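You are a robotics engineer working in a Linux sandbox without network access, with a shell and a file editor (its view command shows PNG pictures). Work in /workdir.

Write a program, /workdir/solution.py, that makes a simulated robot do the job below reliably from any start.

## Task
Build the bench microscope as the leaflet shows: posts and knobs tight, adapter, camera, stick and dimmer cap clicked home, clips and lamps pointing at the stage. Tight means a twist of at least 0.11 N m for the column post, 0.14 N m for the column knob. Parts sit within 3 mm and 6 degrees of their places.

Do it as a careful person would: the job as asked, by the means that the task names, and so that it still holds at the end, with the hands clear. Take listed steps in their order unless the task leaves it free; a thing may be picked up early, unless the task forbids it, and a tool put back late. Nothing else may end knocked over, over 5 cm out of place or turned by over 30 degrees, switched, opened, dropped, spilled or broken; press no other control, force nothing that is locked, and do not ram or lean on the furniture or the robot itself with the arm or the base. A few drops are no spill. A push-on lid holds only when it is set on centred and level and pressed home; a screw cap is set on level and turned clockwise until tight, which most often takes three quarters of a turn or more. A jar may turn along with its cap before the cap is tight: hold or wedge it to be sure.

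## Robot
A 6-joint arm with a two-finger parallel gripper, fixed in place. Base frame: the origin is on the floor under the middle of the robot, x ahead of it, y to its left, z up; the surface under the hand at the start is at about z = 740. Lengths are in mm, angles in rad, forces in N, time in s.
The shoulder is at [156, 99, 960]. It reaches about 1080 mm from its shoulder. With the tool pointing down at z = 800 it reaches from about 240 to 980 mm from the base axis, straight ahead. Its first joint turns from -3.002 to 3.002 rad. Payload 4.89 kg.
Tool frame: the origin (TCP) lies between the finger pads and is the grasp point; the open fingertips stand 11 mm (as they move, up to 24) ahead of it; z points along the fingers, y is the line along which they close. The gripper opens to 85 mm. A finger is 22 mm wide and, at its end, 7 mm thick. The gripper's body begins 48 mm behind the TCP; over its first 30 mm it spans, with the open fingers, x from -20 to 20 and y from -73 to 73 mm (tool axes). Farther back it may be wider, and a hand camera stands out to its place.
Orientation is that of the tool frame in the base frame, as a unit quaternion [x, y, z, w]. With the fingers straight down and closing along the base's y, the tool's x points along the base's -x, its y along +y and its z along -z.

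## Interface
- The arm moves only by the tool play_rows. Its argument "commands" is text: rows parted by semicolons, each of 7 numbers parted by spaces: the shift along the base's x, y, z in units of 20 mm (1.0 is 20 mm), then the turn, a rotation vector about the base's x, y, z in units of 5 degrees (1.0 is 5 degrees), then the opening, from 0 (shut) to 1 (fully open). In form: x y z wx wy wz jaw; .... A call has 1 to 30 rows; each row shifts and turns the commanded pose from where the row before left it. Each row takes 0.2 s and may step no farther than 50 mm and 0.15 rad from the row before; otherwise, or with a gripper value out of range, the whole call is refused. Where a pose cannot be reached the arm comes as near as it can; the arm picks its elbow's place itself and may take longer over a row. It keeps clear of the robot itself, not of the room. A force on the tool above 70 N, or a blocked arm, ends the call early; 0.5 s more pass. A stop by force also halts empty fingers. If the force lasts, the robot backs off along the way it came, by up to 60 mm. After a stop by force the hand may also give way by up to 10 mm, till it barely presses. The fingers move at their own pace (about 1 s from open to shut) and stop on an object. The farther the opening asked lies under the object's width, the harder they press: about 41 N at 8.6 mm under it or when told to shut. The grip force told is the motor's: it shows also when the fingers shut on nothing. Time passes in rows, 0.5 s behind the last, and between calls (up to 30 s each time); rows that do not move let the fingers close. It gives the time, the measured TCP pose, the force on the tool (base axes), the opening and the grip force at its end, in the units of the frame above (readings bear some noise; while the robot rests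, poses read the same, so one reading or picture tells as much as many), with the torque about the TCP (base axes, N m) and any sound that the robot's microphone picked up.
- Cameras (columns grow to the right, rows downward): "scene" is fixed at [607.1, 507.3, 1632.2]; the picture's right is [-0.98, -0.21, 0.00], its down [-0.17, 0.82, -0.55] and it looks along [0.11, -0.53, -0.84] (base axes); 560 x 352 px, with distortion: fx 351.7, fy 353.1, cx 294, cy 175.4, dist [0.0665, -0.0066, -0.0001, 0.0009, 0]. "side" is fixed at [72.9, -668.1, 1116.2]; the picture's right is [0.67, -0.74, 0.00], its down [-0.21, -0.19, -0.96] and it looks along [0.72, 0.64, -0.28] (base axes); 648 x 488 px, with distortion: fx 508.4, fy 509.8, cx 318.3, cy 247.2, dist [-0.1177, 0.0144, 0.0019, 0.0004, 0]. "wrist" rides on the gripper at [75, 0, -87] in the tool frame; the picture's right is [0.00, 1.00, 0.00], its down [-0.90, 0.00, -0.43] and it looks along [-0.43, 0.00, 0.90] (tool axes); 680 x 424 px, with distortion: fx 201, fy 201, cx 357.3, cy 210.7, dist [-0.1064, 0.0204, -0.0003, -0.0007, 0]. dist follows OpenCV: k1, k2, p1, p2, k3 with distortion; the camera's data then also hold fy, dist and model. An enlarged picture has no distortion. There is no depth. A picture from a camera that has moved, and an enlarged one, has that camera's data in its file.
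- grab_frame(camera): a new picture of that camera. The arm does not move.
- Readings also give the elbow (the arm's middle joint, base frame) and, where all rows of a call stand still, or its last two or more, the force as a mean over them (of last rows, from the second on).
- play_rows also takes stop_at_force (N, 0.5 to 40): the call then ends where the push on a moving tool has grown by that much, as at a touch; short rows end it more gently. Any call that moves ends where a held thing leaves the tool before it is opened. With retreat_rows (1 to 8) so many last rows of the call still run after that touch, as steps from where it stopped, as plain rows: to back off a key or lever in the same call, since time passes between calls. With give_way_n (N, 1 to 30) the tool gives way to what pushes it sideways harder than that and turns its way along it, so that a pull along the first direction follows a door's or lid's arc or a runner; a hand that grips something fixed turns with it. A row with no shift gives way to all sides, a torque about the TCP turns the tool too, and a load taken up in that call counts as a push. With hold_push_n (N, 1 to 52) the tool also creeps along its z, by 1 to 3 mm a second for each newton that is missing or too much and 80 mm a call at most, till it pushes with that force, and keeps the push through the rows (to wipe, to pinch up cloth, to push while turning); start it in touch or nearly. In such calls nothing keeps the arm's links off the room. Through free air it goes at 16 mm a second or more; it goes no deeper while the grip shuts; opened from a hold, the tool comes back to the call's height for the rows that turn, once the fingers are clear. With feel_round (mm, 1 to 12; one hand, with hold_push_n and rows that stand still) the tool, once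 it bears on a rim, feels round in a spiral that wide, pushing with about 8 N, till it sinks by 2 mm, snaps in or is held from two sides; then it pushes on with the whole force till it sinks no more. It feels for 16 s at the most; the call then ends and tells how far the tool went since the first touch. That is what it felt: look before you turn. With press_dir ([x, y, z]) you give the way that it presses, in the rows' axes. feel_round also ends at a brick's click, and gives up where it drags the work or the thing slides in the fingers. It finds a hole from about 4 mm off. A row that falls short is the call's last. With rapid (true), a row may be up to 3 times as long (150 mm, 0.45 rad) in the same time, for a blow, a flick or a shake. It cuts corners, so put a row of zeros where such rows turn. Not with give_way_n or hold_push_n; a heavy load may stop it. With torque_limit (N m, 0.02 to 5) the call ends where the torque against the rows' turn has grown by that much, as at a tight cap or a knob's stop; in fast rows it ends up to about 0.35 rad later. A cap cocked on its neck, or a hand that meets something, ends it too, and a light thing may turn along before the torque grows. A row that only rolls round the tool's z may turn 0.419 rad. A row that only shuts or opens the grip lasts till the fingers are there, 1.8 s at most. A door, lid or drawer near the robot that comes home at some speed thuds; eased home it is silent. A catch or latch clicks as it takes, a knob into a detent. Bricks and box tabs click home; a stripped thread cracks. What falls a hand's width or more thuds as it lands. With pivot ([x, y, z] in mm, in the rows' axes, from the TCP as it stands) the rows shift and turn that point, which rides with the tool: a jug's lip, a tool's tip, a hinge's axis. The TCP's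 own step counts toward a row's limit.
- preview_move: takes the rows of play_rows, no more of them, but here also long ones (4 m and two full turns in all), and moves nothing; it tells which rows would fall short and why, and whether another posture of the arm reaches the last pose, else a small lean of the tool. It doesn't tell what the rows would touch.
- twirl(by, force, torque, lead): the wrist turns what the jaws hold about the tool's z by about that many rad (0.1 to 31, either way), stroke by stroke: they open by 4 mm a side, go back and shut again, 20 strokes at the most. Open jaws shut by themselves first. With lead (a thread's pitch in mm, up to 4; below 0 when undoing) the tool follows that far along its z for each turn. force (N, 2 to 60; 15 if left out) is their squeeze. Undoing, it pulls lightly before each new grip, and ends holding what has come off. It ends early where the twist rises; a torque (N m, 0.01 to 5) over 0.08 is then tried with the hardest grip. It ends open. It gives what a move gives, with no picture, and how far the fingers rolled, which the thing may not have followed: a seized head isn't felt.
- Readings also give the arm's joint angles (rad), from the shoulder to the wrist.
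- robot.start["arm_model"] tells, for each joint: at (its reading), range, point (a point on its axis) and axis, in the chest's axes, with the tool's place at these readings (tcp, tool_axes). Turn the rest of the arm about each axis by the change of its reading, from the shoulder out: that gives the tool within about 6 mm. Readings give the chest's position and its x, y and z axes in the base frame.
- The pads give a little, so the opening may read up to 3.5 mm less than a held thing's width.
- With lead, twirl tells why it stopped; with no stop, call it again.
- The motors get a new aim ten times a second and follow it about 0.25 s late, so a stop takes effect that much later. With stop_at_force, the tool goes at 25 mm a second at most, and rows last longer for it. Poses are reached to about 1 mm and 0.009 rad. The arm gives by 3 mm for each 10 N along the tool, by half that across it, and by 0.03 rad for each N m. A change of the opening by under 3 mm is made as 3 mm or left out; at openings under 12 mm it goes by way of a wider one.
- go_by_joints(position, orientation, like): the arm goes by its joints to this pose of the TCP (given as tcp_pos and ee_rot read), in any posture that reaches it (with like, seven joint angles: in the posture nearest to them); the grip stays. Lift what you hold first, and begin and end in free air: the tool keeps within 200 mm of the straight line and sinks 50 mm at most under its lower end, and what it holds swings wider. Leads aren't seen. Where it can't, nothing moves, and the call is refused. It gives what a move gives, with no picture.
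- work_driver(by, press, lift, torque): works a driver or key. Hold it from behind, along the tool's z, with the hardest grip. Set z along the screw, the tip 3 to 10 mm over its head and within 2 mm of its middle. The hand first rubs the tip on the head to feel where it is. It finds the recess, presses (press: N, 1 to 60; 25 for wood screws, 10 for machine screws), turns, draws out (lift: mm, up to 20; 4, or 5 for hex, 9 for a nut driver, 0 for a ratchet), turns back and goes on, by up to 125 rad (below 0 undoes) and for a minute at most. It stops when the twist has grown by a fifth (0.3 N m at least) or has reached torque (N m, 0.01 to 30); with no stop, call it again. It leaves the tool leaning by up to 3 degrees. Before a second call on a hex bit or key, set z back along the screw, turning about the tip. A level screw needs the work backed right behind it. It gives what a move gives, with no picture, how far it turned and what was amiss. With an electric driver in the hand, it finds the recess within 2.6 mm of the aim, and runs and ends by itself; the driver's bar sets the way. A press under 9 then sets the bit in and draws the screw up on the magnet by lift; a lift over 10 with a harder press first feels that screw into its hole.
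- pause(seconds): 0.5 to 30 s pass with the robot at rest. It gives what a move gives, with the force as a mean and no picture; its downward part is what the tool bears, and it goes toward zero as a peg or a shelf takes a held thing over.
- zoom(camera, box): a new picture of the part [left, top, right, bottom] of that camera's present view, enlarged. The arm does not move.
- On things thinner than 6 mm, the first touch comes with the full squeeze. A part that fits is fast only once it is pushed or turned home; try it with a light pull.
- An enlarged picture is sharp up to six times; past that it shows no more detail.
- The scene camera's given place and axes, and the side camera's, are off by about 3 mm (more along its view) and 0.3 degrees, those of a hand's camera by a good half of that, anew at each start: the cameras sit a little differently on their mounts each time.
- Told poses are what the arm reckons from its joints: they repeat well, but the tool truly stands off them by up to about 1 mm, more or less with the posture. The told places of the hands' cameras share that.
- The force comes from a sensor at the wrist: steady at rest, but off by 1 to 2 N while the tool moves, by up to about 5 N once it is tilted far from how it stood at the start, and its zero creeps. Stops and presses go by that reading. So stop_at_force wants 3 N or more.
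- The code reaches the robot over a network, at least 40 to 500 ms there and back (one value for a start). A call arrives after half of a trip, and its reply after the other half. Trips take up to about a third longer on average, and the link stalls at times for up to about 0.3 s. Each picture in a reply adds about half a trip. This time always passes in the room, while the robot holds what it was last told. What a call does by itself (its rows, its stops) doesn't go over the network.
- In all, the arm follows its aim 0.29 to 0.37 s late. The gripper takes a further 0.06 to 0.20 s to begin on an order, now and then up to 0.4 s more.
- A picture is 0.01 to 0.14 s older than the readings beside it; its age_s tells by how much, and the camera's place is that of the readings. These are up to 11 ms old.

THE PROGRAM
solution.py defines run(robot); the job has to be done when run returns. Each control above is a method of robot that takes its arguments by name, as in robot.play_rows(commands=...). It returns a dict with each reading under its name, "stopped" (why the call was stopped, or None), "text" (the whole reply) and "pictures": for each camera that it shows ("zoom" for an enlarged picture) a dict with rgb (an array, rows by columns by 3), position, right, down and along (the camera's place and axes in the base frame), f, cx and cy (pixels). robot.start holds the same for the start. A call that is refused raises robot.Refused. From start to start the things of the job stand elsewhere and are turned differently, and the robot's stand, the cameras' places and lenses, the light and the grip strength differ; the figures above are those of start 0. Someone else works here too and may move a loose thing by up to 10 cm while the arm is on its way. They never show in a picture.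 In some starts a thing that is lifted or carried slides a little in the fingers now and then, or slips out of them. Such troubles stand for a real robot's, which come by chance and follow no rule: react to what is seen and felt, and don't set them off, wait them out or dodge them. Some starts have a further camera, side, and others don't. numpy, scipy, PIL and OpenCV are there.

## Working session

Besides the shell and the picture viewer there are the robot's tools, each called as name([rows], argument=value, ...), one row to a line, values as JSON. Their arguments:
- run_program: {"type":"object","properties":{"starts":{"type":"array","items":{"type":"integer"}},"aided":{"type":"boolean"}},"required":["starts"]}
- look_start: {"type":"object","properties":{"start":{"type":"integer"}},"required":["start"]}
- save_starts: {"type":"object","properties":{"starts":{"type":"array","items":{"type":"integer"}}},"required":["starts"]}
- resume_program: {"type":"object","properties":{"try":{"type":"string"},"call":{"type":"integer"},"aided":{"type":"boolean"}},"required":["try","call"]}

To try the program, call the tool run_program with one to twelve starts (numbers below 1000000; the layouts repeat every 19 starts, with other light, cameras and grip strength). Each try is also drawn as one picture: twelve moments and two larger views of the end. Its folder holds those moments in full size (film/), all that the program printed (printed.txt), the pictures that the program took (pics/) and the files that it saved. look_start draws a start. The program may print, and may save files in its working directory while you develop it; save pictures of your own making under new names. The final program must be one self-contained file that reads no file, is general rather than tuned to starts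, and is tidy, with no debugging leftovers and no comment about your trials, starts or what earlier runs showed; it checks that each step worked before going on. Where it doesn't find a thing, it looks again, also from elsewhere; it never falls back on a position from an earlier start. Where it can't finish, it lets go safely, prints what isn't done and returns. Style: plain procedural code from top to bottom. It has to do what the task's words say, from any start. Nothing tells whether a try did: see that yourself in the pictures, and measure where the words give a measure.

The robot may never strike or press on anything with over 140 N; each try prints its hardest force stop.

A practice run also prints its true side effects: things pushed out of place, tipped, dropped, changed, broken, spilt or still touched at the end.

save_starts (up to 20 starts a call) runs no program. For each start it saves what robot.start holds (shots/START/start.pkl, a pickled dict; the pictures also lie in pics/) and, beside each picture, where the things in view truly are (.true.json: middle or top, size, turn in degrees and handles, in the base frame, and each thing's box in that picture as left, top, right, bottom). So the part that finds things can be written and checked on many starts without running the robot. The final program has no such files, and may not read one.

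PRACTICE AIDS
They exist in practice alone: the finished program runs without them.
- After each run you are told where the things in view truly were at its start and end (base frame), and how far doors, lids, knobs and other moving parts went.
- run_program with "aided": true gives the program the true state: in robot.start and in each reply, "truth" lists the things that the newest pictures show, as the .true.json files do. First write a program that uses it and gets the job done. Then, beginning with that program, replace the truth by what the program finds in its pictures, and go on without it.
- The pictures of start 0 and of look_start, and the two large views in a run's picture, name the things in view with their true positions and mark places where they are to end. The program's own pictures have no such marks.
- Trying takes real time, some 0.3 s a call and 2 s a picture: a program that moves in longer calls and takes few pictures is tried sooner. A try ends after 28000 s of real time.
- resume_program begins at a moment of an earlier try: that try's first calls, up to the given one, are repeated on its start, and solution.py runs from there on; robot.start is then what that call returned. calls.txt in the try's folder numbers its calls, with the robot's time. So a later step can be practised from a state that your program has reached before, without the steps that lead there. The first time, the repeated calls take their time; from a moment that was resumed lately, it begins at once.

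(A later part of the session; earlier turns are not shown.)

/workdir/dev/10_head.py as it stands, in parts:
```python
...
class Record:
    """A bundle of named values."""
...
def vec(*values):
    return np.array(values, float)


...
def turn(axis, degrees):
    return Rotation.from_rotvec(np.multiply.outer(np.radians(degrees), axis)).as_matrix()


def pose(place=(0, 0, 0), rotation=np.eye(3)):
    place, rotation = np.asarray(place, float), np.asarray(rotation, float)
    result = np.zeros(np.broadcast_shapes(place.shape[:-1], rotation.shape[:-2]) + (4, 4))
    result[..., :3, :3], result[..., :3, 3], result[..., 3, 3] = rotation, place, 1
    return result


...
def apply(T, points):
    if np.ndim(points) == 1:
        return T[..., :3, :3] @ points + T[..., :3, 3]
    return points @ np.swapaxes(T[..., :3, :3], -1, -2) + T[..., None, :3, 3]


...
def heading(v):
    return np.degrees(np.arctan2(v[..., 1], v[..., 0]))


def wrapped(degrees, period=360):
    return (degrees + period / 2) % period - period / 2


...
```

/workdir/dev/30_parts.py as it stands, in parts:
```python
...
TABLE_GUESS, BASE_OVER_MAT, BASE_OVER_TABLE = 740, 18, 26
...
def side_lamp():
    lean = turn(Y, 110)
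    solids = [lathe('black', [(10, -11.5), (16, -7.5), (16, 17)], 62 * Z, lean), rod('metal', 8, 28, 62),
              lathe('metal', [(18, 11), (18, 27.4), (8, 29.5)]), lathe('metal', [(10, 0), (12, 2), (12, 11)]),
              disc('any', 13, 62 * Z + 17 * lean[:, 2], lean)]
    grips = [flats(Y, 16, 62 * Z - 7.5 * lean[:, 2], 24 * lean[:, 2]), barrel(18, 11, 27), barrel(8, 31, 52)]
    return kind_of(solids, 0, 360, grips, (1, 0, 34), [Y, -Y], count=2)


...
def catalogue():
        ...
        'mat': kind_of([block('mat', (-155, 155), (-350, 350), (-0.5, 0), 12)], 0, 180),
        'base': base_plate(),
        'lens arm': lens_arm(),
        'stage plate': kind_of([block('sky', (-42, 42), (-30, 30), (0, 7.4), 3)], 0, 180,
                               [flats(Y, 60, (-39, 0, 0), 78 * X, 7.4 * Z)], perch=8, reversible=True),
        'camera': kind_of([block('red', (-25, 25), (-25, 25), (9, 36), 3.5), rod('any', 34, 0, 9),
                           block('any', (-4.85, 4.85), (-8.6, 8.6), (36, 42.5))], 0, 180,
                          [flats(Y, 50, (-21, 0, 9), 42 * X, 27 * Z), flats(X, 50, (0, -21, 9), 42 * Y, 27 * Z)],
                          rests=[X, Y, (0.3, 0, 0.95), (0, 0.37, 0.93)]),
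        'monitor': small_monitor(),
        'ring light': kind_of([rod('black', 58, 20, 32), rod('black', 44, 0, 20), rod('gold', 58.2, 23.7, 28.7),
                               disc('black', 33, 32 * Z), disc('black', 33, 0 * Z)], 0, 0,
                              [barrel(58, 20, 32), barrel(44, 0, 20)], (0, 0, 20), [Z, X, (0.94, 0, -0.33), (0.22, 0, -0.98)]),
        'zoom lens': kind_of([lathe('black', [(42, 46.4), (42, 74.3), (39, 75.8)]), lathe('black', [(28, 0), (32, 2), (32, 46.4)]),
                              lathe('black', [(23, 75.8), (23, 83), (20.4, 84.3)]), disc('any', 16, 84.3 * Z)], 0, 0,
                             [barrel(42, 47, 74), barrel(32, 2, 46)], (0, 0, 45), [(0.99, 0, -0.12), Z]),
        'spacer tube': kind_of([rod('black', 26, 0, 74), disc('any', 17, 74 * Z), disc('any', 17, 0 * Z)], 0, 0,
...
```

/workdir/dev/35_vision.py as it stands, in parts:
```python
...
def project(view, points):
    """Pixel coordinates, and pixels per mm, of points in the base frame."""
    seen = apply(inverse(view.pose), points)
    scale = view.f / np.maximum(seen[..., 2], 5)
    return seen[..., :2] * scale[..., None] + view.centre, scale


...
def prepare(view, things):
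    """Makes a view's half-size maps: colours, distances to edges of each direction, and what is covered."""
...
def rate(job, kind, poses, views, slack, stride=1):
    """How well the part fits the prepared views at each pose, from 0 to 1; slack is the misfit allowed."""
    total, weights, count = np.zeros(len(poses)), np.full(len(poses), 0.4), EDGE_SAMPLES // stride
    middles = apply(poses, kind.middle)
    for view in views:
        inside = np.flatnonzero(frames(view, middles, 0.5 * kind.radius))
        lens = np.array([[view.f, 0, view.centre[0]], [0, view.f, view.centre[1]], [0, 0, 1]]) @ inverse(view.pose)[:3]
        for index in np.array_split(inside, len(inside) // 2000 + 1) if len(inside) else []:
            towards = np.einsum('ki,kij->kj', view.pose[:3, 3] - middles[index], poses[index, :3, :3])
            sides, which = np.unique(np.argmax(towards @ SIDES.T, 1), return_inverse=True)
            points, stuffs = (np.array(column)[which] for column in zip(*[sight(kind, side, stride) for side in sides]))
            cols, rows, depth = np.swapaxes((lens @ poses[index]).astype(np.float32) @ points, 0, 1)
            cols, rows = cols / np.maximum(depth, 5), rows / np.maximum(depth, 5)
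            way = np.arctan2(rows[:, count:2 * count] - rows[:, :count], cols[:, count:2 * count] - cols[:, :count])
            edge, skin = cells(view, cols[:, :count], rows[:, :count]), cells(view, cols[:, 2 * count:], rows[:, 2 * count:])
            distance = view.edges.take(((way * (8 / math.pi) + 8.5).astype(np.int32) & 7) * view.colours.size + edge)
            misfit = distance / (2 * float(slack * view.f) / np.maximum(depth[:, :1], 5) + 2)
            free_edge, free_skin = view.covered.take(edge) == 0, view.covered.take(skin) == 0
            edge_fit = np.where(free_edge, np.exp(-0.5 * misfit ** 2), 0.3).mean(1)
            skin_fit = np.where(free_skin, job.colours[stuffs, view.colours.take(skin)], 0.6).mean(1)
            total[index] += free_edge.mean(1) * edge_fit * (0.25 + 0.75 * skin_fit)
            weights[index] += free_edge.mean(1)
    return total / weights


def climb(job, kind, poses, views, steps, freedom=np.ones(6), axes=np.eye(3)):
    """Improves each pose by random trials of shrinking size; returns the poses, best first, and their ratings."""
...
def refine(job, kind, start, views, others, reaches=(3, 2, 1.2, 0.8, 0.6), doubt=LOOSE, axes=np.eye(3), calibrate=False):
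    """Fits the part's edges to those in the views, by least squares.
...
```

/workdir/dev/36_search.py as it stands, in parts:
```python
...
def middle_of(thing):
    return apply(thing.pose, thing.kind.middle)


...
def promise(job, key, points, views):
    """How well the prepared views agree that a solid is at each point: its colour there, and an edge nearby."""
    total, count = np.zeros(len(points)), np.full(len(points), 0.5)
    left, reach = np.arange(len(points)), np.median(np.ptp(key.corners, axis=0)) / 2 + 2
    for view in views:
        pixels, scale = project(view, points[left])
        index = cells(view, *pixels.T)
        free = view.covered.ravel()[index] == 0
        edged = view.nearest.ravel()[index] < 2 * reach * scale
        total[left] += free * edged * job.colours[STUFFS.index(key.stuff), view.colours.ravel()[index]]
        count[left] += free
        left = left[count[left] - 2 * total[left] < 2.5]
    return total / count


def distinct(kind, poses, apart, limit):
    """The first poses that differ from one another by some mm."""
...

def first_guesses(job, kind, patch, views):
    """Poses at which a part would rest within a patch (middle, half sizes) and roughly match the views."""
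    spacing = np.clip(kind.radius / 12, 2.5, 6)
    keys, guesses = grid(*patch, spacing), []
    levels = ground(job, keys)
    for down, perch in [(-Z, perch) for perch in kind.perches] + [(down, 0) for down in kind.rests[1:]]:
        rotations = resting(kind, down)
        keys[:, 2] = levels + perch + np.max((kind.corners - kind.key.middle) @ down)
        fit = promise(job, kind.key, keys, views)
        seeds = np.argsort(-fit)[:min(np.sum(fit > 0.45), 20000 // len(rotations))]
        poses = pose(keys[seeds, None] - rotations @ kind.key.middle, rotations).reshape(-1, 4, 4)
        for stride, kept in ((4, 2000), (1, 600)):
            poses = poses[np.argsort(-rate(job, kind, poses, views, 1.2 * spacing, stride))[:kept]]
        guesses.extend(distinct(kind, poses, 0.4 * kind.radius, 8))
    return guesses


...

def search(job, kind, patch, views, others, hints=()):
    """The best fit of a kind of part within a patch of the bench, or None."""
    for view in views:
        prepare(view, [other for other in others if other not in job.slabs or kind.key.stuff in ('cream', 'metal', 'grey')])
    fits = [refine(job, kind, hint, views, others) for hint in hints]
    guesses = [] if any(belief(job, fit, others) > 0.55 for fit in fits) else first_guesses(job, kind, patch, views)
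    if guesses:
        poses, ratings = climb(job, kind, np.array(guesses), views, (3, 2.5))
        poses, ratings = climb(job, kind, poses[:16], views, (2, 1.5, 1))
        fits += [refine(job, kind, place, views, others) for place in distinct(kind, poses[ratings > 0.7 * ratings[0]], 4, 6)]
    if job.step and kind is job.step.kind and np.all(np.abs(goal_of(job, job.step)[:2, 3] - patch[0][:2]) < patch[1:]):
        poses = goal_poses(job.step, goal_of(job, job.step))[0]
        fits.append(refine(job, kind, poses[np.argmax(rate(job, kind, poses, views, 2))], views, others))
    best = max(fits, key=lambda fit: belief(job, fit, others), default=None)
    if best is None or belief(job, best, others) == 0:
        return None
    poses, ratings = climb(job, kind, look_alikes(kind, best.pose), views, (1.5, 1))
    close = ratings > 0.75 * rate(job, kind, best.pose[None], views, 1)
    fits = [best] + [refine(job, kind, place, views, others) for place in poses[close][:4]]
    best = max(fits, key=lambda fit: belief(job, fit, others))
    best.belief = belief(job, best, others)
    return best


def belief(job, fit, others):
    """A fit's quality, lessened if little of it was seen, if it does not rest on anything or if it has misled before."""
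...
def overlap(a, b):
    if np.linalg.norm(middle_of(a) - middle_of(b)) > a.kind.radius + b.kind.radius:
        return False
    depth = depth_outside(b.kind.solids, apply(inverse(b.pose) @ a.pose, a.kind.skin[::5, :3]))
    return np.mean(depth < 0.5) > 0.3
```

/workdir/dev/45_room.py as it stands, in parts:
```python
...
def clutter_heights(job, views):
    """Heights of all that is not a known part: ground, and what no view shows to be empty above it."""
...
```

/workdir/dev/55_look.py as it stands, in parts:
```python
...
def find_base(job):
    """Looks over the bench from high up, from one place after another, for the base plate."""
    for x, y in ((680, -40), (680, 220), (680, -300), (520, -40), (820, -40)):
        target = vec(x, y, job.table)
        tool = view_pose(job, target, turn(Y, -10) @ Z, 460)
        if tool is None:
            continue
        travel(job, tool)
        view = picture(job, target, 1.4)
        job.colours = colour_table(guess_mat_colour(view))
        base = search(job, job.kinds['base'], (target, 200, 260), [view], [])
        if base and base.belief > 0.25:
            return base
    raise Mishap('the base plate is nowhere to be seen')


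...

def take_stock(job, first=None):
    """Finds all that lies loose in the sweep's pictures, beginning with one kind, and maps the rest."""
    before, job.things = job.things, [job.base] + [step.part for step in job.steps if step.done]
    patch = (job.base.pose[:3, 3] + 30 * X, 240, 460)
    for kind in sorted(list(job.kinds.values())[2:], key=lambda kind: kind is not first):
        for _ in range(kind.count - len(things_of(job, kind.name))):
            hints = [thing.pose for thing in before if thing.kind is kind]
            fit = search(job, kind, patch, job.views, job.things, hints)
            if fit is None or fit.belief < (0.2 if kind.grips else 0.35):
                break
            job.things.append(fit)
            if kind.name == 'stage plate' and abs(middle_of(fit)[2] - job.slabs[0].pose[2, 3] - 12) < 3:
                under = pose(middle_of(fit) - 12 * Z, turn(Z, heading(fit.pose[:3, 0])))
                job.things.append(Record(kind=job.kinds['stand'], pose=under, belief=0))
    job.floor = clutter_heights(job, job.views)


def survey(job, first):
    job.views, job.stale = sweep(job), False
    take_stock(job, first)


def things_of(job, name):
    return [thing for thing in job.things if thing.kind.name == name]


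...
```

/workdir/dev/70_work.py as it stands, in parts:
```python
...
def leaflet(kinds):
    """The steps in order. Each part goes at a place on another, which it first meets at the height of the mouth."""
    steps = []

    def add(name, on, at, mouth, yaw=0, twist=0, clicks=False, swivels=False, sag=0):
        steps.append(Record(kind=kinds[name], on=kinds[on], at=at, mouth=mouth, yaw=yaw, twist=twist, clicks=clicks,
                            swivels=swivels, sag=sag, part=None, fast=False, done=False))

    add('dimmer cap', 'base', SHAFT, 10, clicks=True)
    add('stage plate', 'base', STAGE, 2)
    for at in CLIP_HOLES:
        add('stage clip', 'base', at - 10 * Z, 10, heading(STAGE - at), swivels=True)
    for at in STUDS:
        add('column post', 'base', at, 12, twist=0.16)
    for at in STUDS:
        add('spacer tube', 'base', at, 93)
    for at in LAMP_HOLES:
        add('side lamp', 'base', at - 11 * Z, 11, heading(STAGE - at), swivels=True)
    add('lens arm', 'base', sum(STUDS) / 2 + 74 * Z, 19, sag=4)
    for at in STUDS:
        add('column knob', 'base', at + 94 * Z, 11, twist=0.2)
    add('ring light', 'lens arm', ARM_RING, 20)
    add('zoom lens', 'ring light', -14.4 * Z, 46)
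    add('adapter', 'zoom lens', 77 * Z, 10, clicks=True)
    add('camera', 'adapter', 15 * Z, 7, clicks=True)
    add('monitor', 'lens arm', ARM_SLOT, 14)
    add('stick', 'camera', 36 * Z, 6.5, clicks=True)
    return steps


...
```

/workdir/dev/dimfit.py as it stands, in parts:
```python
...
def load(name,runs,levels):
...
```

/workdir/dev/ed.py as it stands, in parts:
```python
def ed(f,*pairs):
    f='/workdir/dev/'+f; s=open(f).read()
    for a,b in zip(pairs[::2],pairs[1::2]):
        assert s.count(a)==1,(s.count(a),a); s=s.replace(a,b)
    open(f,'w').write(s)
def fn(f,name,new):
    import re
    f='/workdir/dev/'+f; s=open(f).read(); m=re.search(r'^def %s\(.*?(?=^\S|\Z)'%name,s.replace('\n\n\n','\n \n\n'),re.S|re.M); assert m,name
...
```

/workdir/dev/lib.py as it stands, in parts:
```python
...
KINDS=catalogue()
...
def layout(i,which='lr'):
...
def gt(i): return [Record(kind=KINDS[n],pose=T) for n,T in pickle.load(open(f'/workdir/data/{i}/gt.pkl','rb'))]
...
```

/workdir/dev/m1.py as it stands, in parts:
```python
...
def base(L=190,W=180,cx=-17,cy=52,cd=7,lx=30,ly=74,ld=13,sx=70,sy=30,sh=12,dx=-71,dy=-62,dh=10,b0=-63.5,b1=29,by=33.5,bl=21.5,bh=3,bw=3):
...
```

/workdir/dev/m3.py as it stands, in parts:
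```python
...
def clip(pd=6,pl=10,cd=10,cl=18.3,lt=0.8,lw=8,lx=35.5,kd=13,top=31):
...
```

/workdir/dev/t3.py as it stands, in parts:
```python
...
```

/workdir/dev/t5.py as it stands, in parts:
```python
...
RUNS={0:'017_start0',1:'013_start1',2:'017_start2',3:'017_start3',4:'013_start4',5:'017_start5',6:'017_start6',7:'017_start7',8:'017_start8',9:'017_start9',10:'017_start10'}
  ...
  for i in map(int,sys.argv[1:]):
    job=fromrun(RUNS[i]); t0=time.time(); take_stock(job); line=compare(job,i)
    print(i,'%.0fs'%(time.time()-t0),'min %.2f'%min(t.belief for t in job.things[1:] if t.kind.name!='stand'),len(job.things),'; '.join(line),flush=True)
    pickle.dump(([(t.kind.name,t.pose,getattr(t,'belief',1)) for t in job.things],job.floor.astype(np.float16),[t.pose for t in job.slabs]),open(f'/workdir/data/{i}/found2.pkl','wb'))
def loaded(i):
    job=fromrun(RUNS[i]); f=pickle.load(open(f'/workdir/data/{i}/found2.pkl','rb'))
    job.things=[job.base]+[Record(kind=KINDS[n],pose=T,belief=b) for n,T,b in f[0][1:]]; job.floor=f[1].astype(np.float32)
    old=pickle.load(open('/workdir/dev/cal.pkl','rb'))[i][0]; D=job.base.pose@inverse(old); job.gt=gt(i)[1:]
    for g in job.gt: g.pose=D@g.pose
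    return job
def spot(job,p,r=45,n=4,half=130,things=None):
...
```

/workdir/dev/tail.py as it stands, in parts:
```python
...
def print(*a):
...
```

View /tmp/a.png

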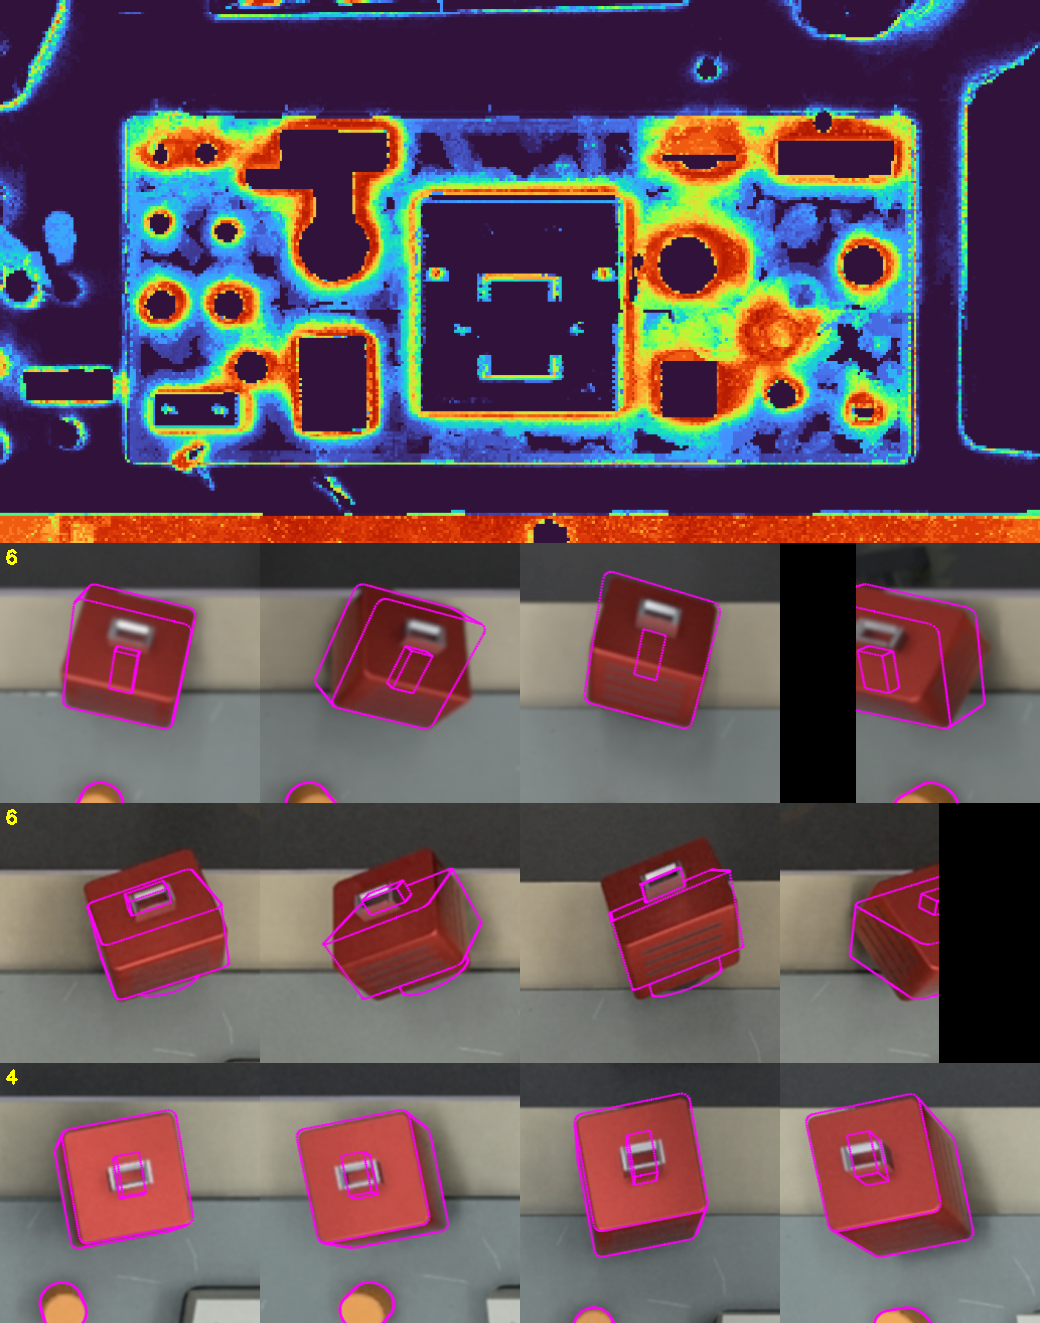

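```bash
cd /workdir/dev; export OMP_NUM_THREADS=1 OPENBLAS_NUM_THREADS=1
cat > e.py <<'E'
from t5 import *
for i,name in ((3,'side lamp'),(2,'column post'),(5,'side lamp')):
    job=loaded(i); patch=(job.base.pose[:3, 3] + 30 * X, 240, 460); k=KINDS[name]; order=list(KINDS)
    others=[t for t in job.things if order.index(t.kind.name)<order.index(name)]
    if name=='column post': others+=[t for t in job.things if t.kind is k][:1]
    for v in job.views: prepare(v,[o for o in others if o not in job.slabs or k.key.stuff in ('cream','metal','grey')])
    G=[middle_of(g) for g in job.gt if g.kind is k]
    def d(P): return np.linalg.norm(apply(P,k.middle)[:,None]-G,axis=2).min(1).round().astype(int)
    g=np.array(first_guesses(job,k,patch,job.views)); print(i,name,d(g)); print(rate(job,k,g,job.views,4).round(2))
    P,r=climb(job,k,g,job.views,(3,2.5)); P,r=climb(job,k,P[:16],job.views,(2,1.5,1)); print(d(P),r.round(2))
    for T in distinct(k,P[r>0.7*r[0]],4,6):
        f=refine(job,k,T,job.views,others); print(d(f.pose[None]),(middle_of(f)-job.base.pose[:3,3]).round(),'q%.2f s%.1f b%.2f'%(f.quality,f.shown,belief(job,f,others)),[o.kind.name for o in others if overlap(f,o)])
    print([(t.kind.name,(middle_of(t)-job.base.pose[:3,3]).round(),round(t.belief,2)) for t in job.things if 'rack' in t.kind.name or t.kind.name=='peg'])
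E
python e.py
```

```text
3 side lamp [346 620 607 299 346 587 620 444 540 539 555 547 408 418 506 428 540 555
 555 489 296 524 553 555]
[0.81 0.81 0.8  0.8  0.8  0.8  0.79 0.79 0.68 0.65 0.63 0.63 0.6  0.59
 0.59 0.59 0.68 0.64 0.62 0.6  0.6  0.59 0.59 0.6 ]
[609 620 589 345 344 444 621 297 543 543 547 547 547 554 554 545] [0.68 0.67 0.66 0.65 0.65 0.64 0.63 0.61 0.51 0.49 0.47 0.46 0.46 0.44
 0.44 0.44]
[609] [-207.  290.   14.] q0.17 s4.0 b0.12 []
[620] [-206.  303.   12.] q0.18 s4.0 b0.16 []
[589] [-207.  267.    7.] q0.13 s4.2 b0.10 []
[346] [-207.  -68.   11.] q0.12 s4.0 b0.11 []
[344] [-207.  -68.    9.] q0.12 s4.0 b0.11 []
[444] [-203.   91.   12.] q0.15 s4.0 b0.13 []
[('lamp rack', array([ 130., -280.,  -11.]), np.float64(0.75)), ('clip rack', array([-95., 285., -11.]), np.float64(0.71)), ('peg', array([ 65., 260., -13.]), np.float64(0.49)), ('peg', array([ 73., 321., -13.]), np.float64(0.39))]
2 column post [265   9 265 317 284 336 518 520 535 540 429 486 487 521 485 520]
[0.68 0.72 0.64 0.65 0.64 0.62 0.65 0.63 0.68 0.67 0.67 0.66 0.66 0.66
 0.66 0.66]
[  7 316 428 518 277 267 533 517 488 486 537 490 268 520 338 520] [0.63 0.51 0.5  0.49 0.49 0.48 0.47 0.46 0.45 0.44 0.44 0.44 0.44 0.43
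 0.43 0.43]
[7] [130. 316.  36.] q0.35 s4.4 b0.32 []
[316] [-161.  168.   19.] q0.28 s5.1 b0.17 []
[427] [ -52. -104.   -6.] q0.19 s7.5 b0.18 []
[518] [ -58. -201.   -9.] q0.15 s9.0 b0.00 []
[277] [-142.  300.   30.] q0.25 s4.0 b0.18 []
[267] [-132.  282.   30.] q0.25 s4.0 b0.16 []
[('lamp rack', array([ 130., -280.,  -11.]), np.float64(0.77)), ('peg', array([ 73., 320., -12.]), np.float64(0.57)), ('peg', array([ 65., 261., -12.]), np.float64(0.56))]
5 side lamp [526 526 572 526 572 532 572   3 551 552 567 553 546 544 562 543 554 552
 553 547 548 548 543  34]
[0.62 0.61 0.61 0.61 0.6  0.6  0.59 0.58 0.62 0.6  0.56 0.56 0.55 0.55
 0.53 0.52 0.63 0.62 0.55 0.55 0.54 0.53 0.52 0.52]
[  3 573 533 573 527 569 553 529 552 550 552 550 555 525 555 552] [0.5  0.47 0.45 0.45 0.44 0.44 0.42 0.42 0.41 0.41 0.41 0.4  0.4  0.4
 0.39 0.34]
[3] [ 128. -311.   18.] q0.47 s4.8 b0.44 []
[573] [135. 322.  15.] q0.19 s4.9 b0.14 []
[533] [135. 283.  15.] q0.19 s5.5 b0.14 []
[573] [134. 323.  18.] q0.19 s4.7 b0.18 []
[527] [136. 276.  13.] q0.20 s5.3 b0.13 []
[569] [136. 319.  16.] q0.18 s4.8 b0.14 []
[('lamp rack', array([-95., 275., -12.]), np.float64(0.47)), ('clip rack', array([ 130., -270.,  -12.]), np.float64(0.51)), ('peg', array([ 73., 319., -13.]), np.float64(0.46)), ('peg', array([ 66., 260., -13.]), np.float64(0.44))]
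```

```bash
cd /workdir/dev; export OMP_NUM_THREADS=1 OPENBLAS_NUM_THREADS=1
cat > e.py <<'E'
from t5 import *
rows=[]
for i,k in ((3,3),(2,3)):
    job=loaded(i); v=job.views[k]; row=[cv2.resize((255*(v.image[:,:,::-1]/255.)**0.7).astype(np.uint8),None,fx=0.7,fy=0.7)]
    for off,lo,hi in ((25,110,180),(60,80,150)):
        soft=np.log(v.image.astype(np.float32)+off)*1000; dx, dy = cv2.Sobel(soft, cv2.CV_32F, 1, 0), cv2.Sobel(soft, cv2.CV_32F, 0, 1)
        e=cv2.Canny(dx.astype(np.int16), dy.astype(np.int16), lo, hi, L2gradient=True)
        row.append(cv2.resize(cv2.cvtColor(e,8),None,fx=0.7,fy=0.7,interpolation=3))
    rows.append(np.hstack(row)); print(v.image.shape, job.mat)
cv2.imwrite('/tmp/a.png',np.vstack(rows))
E
python e.py
```

```text
(423, 680, 3) [ 95. 105. 100.]
(423, 680, 3) [ 91. 102. 101.]
```

View /tmp/a.png

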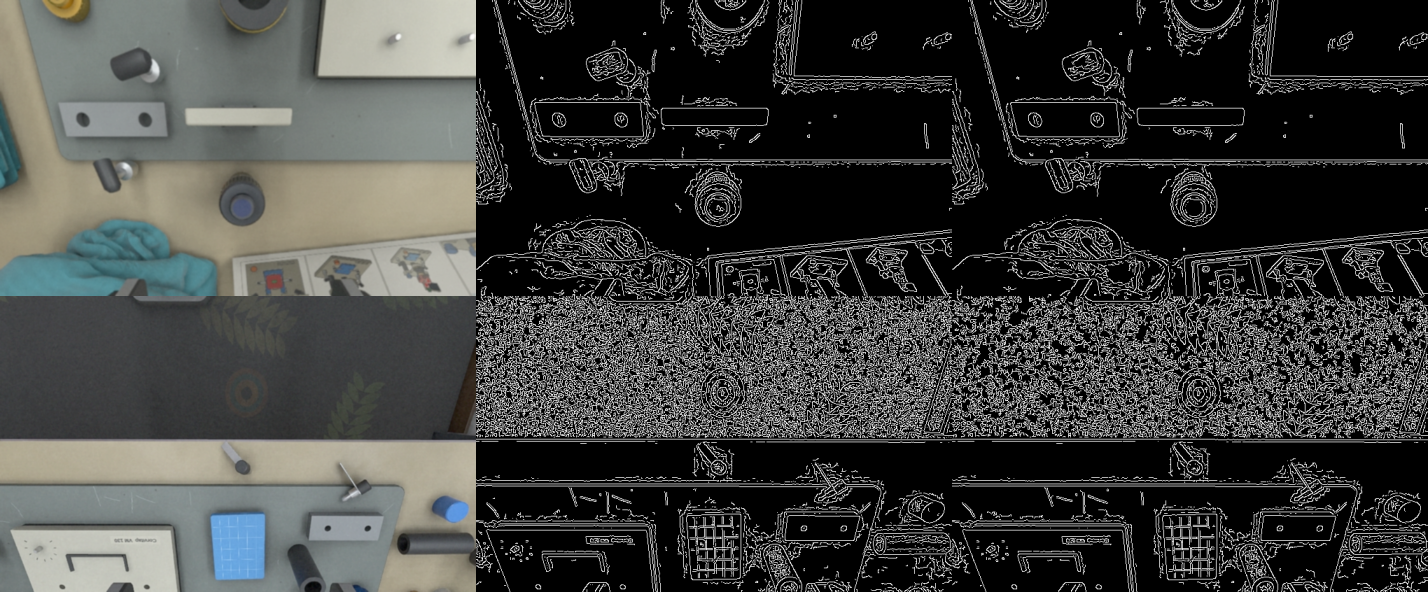

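```bash
cd /workdir/dev; export OMP_NUM_THREADS=1 OPENBLAS_NUM_THREADS=1
cat > e.py <<'E'
from t5 import *
rows=[]
for i,k in ((3,3),(2,3),(5,12)):
    job=loaded(i); v=job.views[k]; row=[]
    soft=np.log(v.image.astype(np.float32)+25)*1000; dx, dy = cv2.Sobel(soft, cv2.CV_32F, 1, 0), cv2.Sobel(soft, cv2.CV_32F, 0, 1)
    m=np.sqrt((dx*dx+dy*dy).max(2))
    for lo,hi,a,b in ((110,180,1.0,60),(150,300,0,0),(110,260,0.9,90)):
        e=cv2.Canny(dx.astype(np.int16), dy.astype(np.int16), lo, hi, L2gradient=True)
        if a: e[m<a*cv2.medianBlur((m/4).clip(0,255).astype(np.uint8),11)*4.0+b]=0
        row.append(cv2.resize(cv2.cvtColor(e,8),None,fx=0.7,fy=0.7,interpolation=3))
    rows.append(np.hstack(row))
cv2.imwrite('/tmp/a.png',np.vstack(rows))
E
python e.py
```

```text
(no output)
```

View /tmp/a.png

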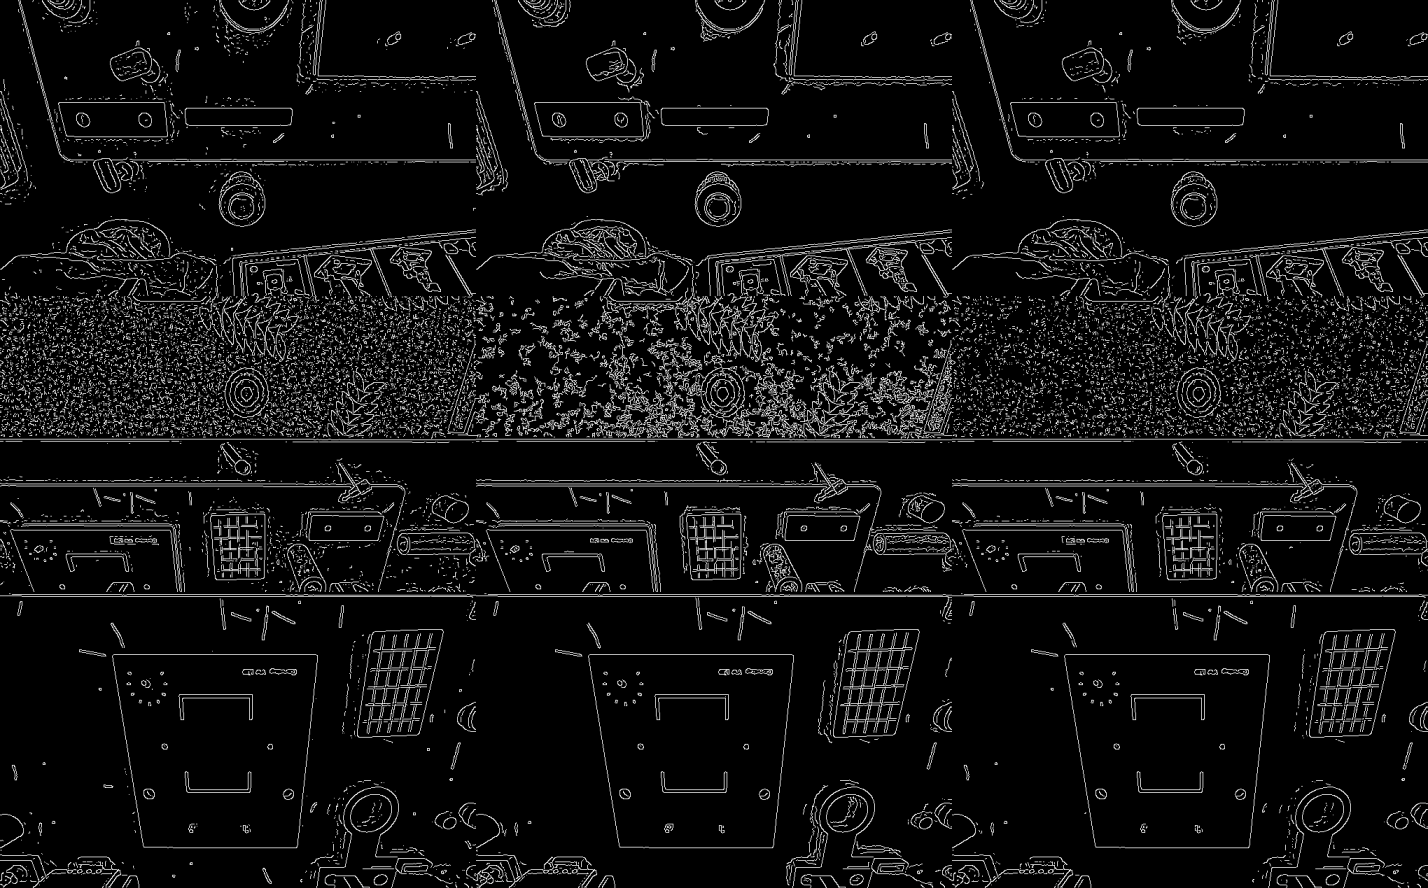

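```bash
cd /workdir/dev; export OMP_NUM_THREADS=1 OPENBLAS_NUM_THREADS=1
cat > e.py <<'E'
from ed import *
fn('35_vision.py','prepare','''def find_edges(view):
    """Makes a view's half-size maps of colours and of the distances to sharp edges of each direction."""
    soft = np.log(view.image.astype(np.float32) + 25) * 1000
    dx, dy = cv2.Sobel(soft, cv2.CV_32F, 1, 0), cv2.Sobel(soft, cv2.CV_32F, 0, 1)
    edges = cv2.Canny(dx.astype(np.int16), dy.astype(np.int16), 110, 240, L2gradient=True)
    slope = np.sqrt(np.max(dx * dx + dy * dy, 2))
    edges[slope < 4.0 * cv2.medianBlur((slope / 4).clip(0, 255).astype(np.uint8), 11) + 80] = 0
    _, chain, stats, _ = cv2.connectedComponentsWithStats(edges)
    rows, cols = np.nonzero((edges > 0) & (stats[chain, cv2.CC_STAT_AREA] > 6))
    dx, dy = dx[rows, cols], dy[rows, cols]
    along = np.arctan2(dx, -dy)[np.arange(len(rows)), np.argmax(dx * dx + dy * dy, 1)] * 8 / math.pi
    small = (view.image[::2, ::2] >> 3).astype(np.uint16)
    view.colours = small[..., 0] << 10 | small[..., 1] << 5 | small[..., 2]
    view.edges = np.empty((8, *view.colours.shape), np.uint8)
    for k in range(8):
        blank = np.ones(view.colours.shape, np.uint8)
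        alike = np.abs(wrapped(along - k, 8)) < 1
        blank[rows[alike] // 2, cols[alike] // 2] = 0
        view.edges[k] = np.minimum(4 * cv2.distanceTransform(blank, cv2.DIST_L2, 3), 255)


def prepare(view, things, slabs=()):
    """Maps what things cover in a view, and the distance to edges that neither they nor the slabs account for."""
    if view.edges is None:
        find_edges(view)
    view.covered, known = np.zeros((2, *view.colours.shape), np.uint8)
    for thing in [view.hand, *things, *slabs]:
        for body in thing.kind.solids:
            pixels = project(view, apply(thing.pose, body.corners))[0].clip(-9000, 9000)
            hull = cv2.convexHull(np.round(pixels / 2).astype(np.int32))
            cv2.polylines(known, [hull], True, 1, 4)
            if thing not in slabs:
                cv2.fillConvexPoly(view.covered, hull, 1)
    view.covered[[0, -1]] = view.covered[:, [0, -1]] = 1
    view.nearest = cv2.distanceTransform((view.edges.min(0) > 0) | view.covered | known, cv2.DIST_L2, 3)
''')
ed('36_search.py','view.nearest.ravel()[index] < 2 * reach * scale','view.nearest.ravel()[index] < reach * scale / 2',
'def first_guesses(job, kind, patch, views):','def first_guesses(job, kind, patch, views, effort):',
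'seeds = np.argsort(-fit)[:min(np.sum(fit > 0.45), 20000 // len(rotations))]','seeds = np.argsort(-fit)[:min(np.sum(fit > 0.5 - 0.05 * effort), 20000 * effort // len(rotations))]',
'for stride, kept in ((4, 2000), (1, 600)):','for stride, kept in ((4, 2000 * effort), (1, 600 * effort)):',
'guesses.extend(distinct(kind, poses, 0.4 * kind.radius, 8))','''poses = distinct(kind, poses, 0.4 * kind.radius, 4 + 4 * effort)
        if len(poses):
            guesses.extend(climb(job, kind, poses, views, (spacing, 2), vec(1, 1, 0.3, 0.1, 0.1, 1))[0])''',
'def search(job, kind, patch, views, others, hints=()):','def search(job, kind, patch, views, others, hints=(), effort=1):',
'''    for view in views:
        prepare(view, [other for other in others if other not in job.slabs or kind.key.stuff in ('cream', 'metal', 'grey')])
''','''    slabs = job.slabs[:1] if kind.key.stuff in ('cream', 'metal', 'grey') else job.slabs
    for view in views:
        prepare(view, [other for other in others if other not in slabs], slabs)
''','first_guesses(job, kind, patch, views)\n','first_guesses(job, kind, patch, views, effort)\n',
'''        poses, ratings = climb(job, kind, np.array(guesses), views, (3, 2.5))
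        poses, ratings = climb(job, kind, poses[:16], views, (2, 1.5, 1))
''','''        poses, ratings = climb(job, kind, np.array(guesses), views, (2.5, 2))
        poses, ratings = climb(job, kind, poses[:12 + 4 * effort], views, (2, 1.5, 1))
''')
ed('30_parts.py','rests=[X, Y, (0.3, 0, 0.95), (0, 0.37, 0.93)]','rests=[X, Y, (0.3, 0, 0.95), (0, 0.37, 0.93), (0.75, 0, -0.66), (0, 0.75, -0.66),\n                                 (0.35, 0, -0.94), (0, 0.35, -0.94)]')
fn('55_look.py','take_stock','''def take_stock(job, first=None):
    """Finds all that lies loose in the sweep's pictures, beginning with one kind, and maps the rest.

    What is missing or doubtful after a first round is sought again, harder, with the other things known.
    """
    before, fixed = job.things, [job.base] + [step.part for step in job.steps if step.done]
    job.things, patch = list(fixed), (job.base.pose[:3, 3] + 45 * X, 235, 460)
    for effort in (1, 4):
        for kind in sorted(list(job.kinds.values())[2:], key=lambda kind: kind is not first):
            hints = [thing.pose for thing in before if thing.kind is kind]
            job.things = [thing for thing in job.things if thing in fixed or thing.kind is not kind or thing.belief > 0.5]
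            for _ in range(kind.count - len(things_of(job, kind.name))):
                fit = search(job, kind, patch, job.views, job.things, hints, effort)
                if fit is None or fit.belief < (0.2 if kind.grips else 0.35):
                    break
                job.things.append(fit)
                if kind.name == 'stage plate' and abs(middle_of(fit)[2] - job.slabs[0].pose[2, 3] - 12) < 3:
                    under = pose(middle_of(fit) - 12 * Z, turn(Z, heading(fit.pose[:3, 0])))
                    job.things.append(Record(kind=job.kinds['stand'], pose=under, belief=1))
        before = job.things
    job.floor = clutter_heights(job, job.views)
''')
ed('55_look.py','''        if base and base.belief > 0.25:
            return base''','''        if base and base.belief > 0.25:
            base.pose = pose(middle_of(base) * (1, 1, 0) + (job.table + BASE_OVER_TABLE) * Z, turn(Z, heading(base.pose[:3, 0])))
            return base''')
E
python e.py; grep -n "^def fn" -A12 ed.py | head -30
(python t5.py 0 1 2 3 4 5 > /tmp/o1 2>&1 &  python t5.py 6 7 8 9 10 > /tmp/o2 2>&1; wait); cat /tmp/o1 /tmp/o2
```

```text
6:def fn(f,name,new):
7-    import re
8-    f='/workdir/dev/'+f; s=open(f).read(); m=re.search(r'^def %s\(.*?(?=^\S|\Z)'%name,s.replace('\n\n\n','\n \n\n'),re.S|re.M); assert m,name
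9-    a=s.index('def %s('%name) if s.startswith('def %s('%name) else s.index('\ndef %s('%name)+1
10-    m=re.search(r'\n(?=[^\s)])',s[a:]); b=a+m.start()+1 if m else len(s)
11-    tail='\n\n' if s[:b].endswith('\n\n\n') else ''
12-    open(f,'w').write(s[:a]+(new.strip('\n')+'\n'+tail if new else '')+s[b:])
0 29s min 0.51 25 
1 25s min 0.51 25 clip rack 237 6 b0.78 @[141. 310.  -8.]
2 26s min 0.55 25 
3 34s min 0.40 25 
4 26s min 0.48 25 
5 32s min 0.25 25 camera 7 135 b0.52 @[-154. -209.   -1.]; lamp rack 603 167 b0.57 @[-125.  267.   -3.]; side lamp 284 6 b0.25 @[ 127. -250.   20.]; side lamp 336 7 b0.25 @[ 127. -310.   20.]
6 26s min 0.54 25 camera 11 141 b0.61 @[-161. -144.   -5.]
7 31s min 0.29 25 camera 7 70 b0.61 @[-147. -128.    0.]; lamp rack 1 175 b0.68 @[ 130. -280.  -11.]; side lamp 56 1 b0.66 @[ 127. -251.   21.]
8 34s min 0.49 25 clip rack 570 2 b0.64 @[ 100. -251.   -9.]
9 25s min 0.49 25 clip rack 30 6 b0.75 @[-91. 314. -15.]
10 27s min 0.47 25 
```

```bash
cd /workdir/dev; export OMP_NUM_THREADS=1 OPENBLAS_NUM_THREADS=1
cat > e.py <<'E'
from ed import *
ed('36_search.py','''    slabs = job.slabs[:1] if kind.key.stuff in ('cream', 'metal', 'grey') else job.slabs
    for view in views:
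        prepare(view, [other for other in others if other not in slabs], slabs)
''','''    under = job.slabs[:1] + [other for other in others if not other.kind.grips and kind.key.stuff not in ('cream', 'metal', 'grey')]
    for view in views:
        prepare(view, [other for other in others if other not in under], under)
''')
ed('35_vision.py','def prepare(view, things, slabs=()):','def prepare(view, things, under=()):','neither they nor the slabs account for','neither they nor what lies under them account for','*things, *slabs]','*things, *under]','if thing not in slabs:','if thing not in under:')
ed('30_parts.py','(1, 0, 34), [Y, -Y], count=2)','(1, 0, 34), [Y, -Y], count=2, perch=3)')
E
python e.py; (python t5.py 0 1 2 3 4 5 > /tmp/o1 2>&1 &  python t5.py 6 7 8 9 10 > /tmp/o2 2>&1; wait); cat /tmp/o1 /tmp/o2; (python t3.py 11 12 13 14 > /tmp/o1 2>&1 &  python t3.py 15 16 17 18 > /tmp/o2 2>&1; wait); cat /tmp/o1 /tmp/o2
```

```text
0 28s min 0.50 25 
1 25s min 0.52 25 clip rack 237 6 b0.78 @[141. 310.  -8.]
2 25s min 0.53 25 
3 24s min 0.41 25 
4 26s min 0.49 25 
5 28s min 0.43 25 camera 7 135 b0.52 @[-154. -209.   -1.]; lamp rack 603 167 b0.57 @[-125.  267.   -3.]
6 26s min 0.54 25 camera 11 141 b0.61 @[-161. -144.   -5.]
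7 27s min 0.52 25 camera 7 70 b0.61 @[-147. -128.    0.]; lamp rack 1 175 b0.68 @[ 130. -280.  -11.]
8 36s min 0.49 25 clip rack 570 2 b0.64 @[ 100. -251.   -9.]
9 24s min 0.45 25 clip rack 30 6 b0.75 @[-91. 314. -15.]
10 27s min 0.50 25 
11 27s min 0.47 25 
12 22s min 0.45 25 camera 7 70 b0.63 @[-147. -161.   -2.]
13 33s min 0.37 25 stage clip 113 152 b0.75 @[-169.  323.  -19.]
14 22s min 0.53 24 
15 27s min 0.50 25 
16 30s min 0.46 25 stage clip 27 4 b0.46 @[-137.  282.   -7.]
17 36s min 0.44 25 
18 20s min 0.47 25 dimmer cap 2 173 b0.54 @[-151. -278.  -16.]
```

```bash
cd /workdir/dev; export OMP_NUM_THREADS=1 OPENBLAS_NUM_THREADS=1
python - <<'E'
import re
s=open('t5.py').read()
s=s.replace("def loaded(i):\n","def loaded(i):\n    if i not in RUNS:\n        job=layout(i); f=pickle.load(open(f'/workdir/data/{i}/found.pkl','rb')); job.things=[job.base]+[Record(kind=KINDS[n],pose=T,belief=0.5) for n,T in f[0][1:]]; job.floor=f[1]; job.gt=gt(i)[1:]; job.steps=leaflet(KINDS); job.width=85; return job\n")
open('t5.py','w').write(s)
E
cat > e.py <<'E'
from t5 import *
rows=[]
for i,p,r in ((13,vec(-150,310,-15),60),(16,vec(-130,282,-7),60),(18,vec(-151,-278,-16),30),(5,vec(-154,-209,0),55)):
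    j=loaded(i); rows+=[spot(j,p,r,half=125)]
cv2.imwrite('/tmp/a.png',np.vstack(rows))
E
python e.py
```

```text
(no output)
```

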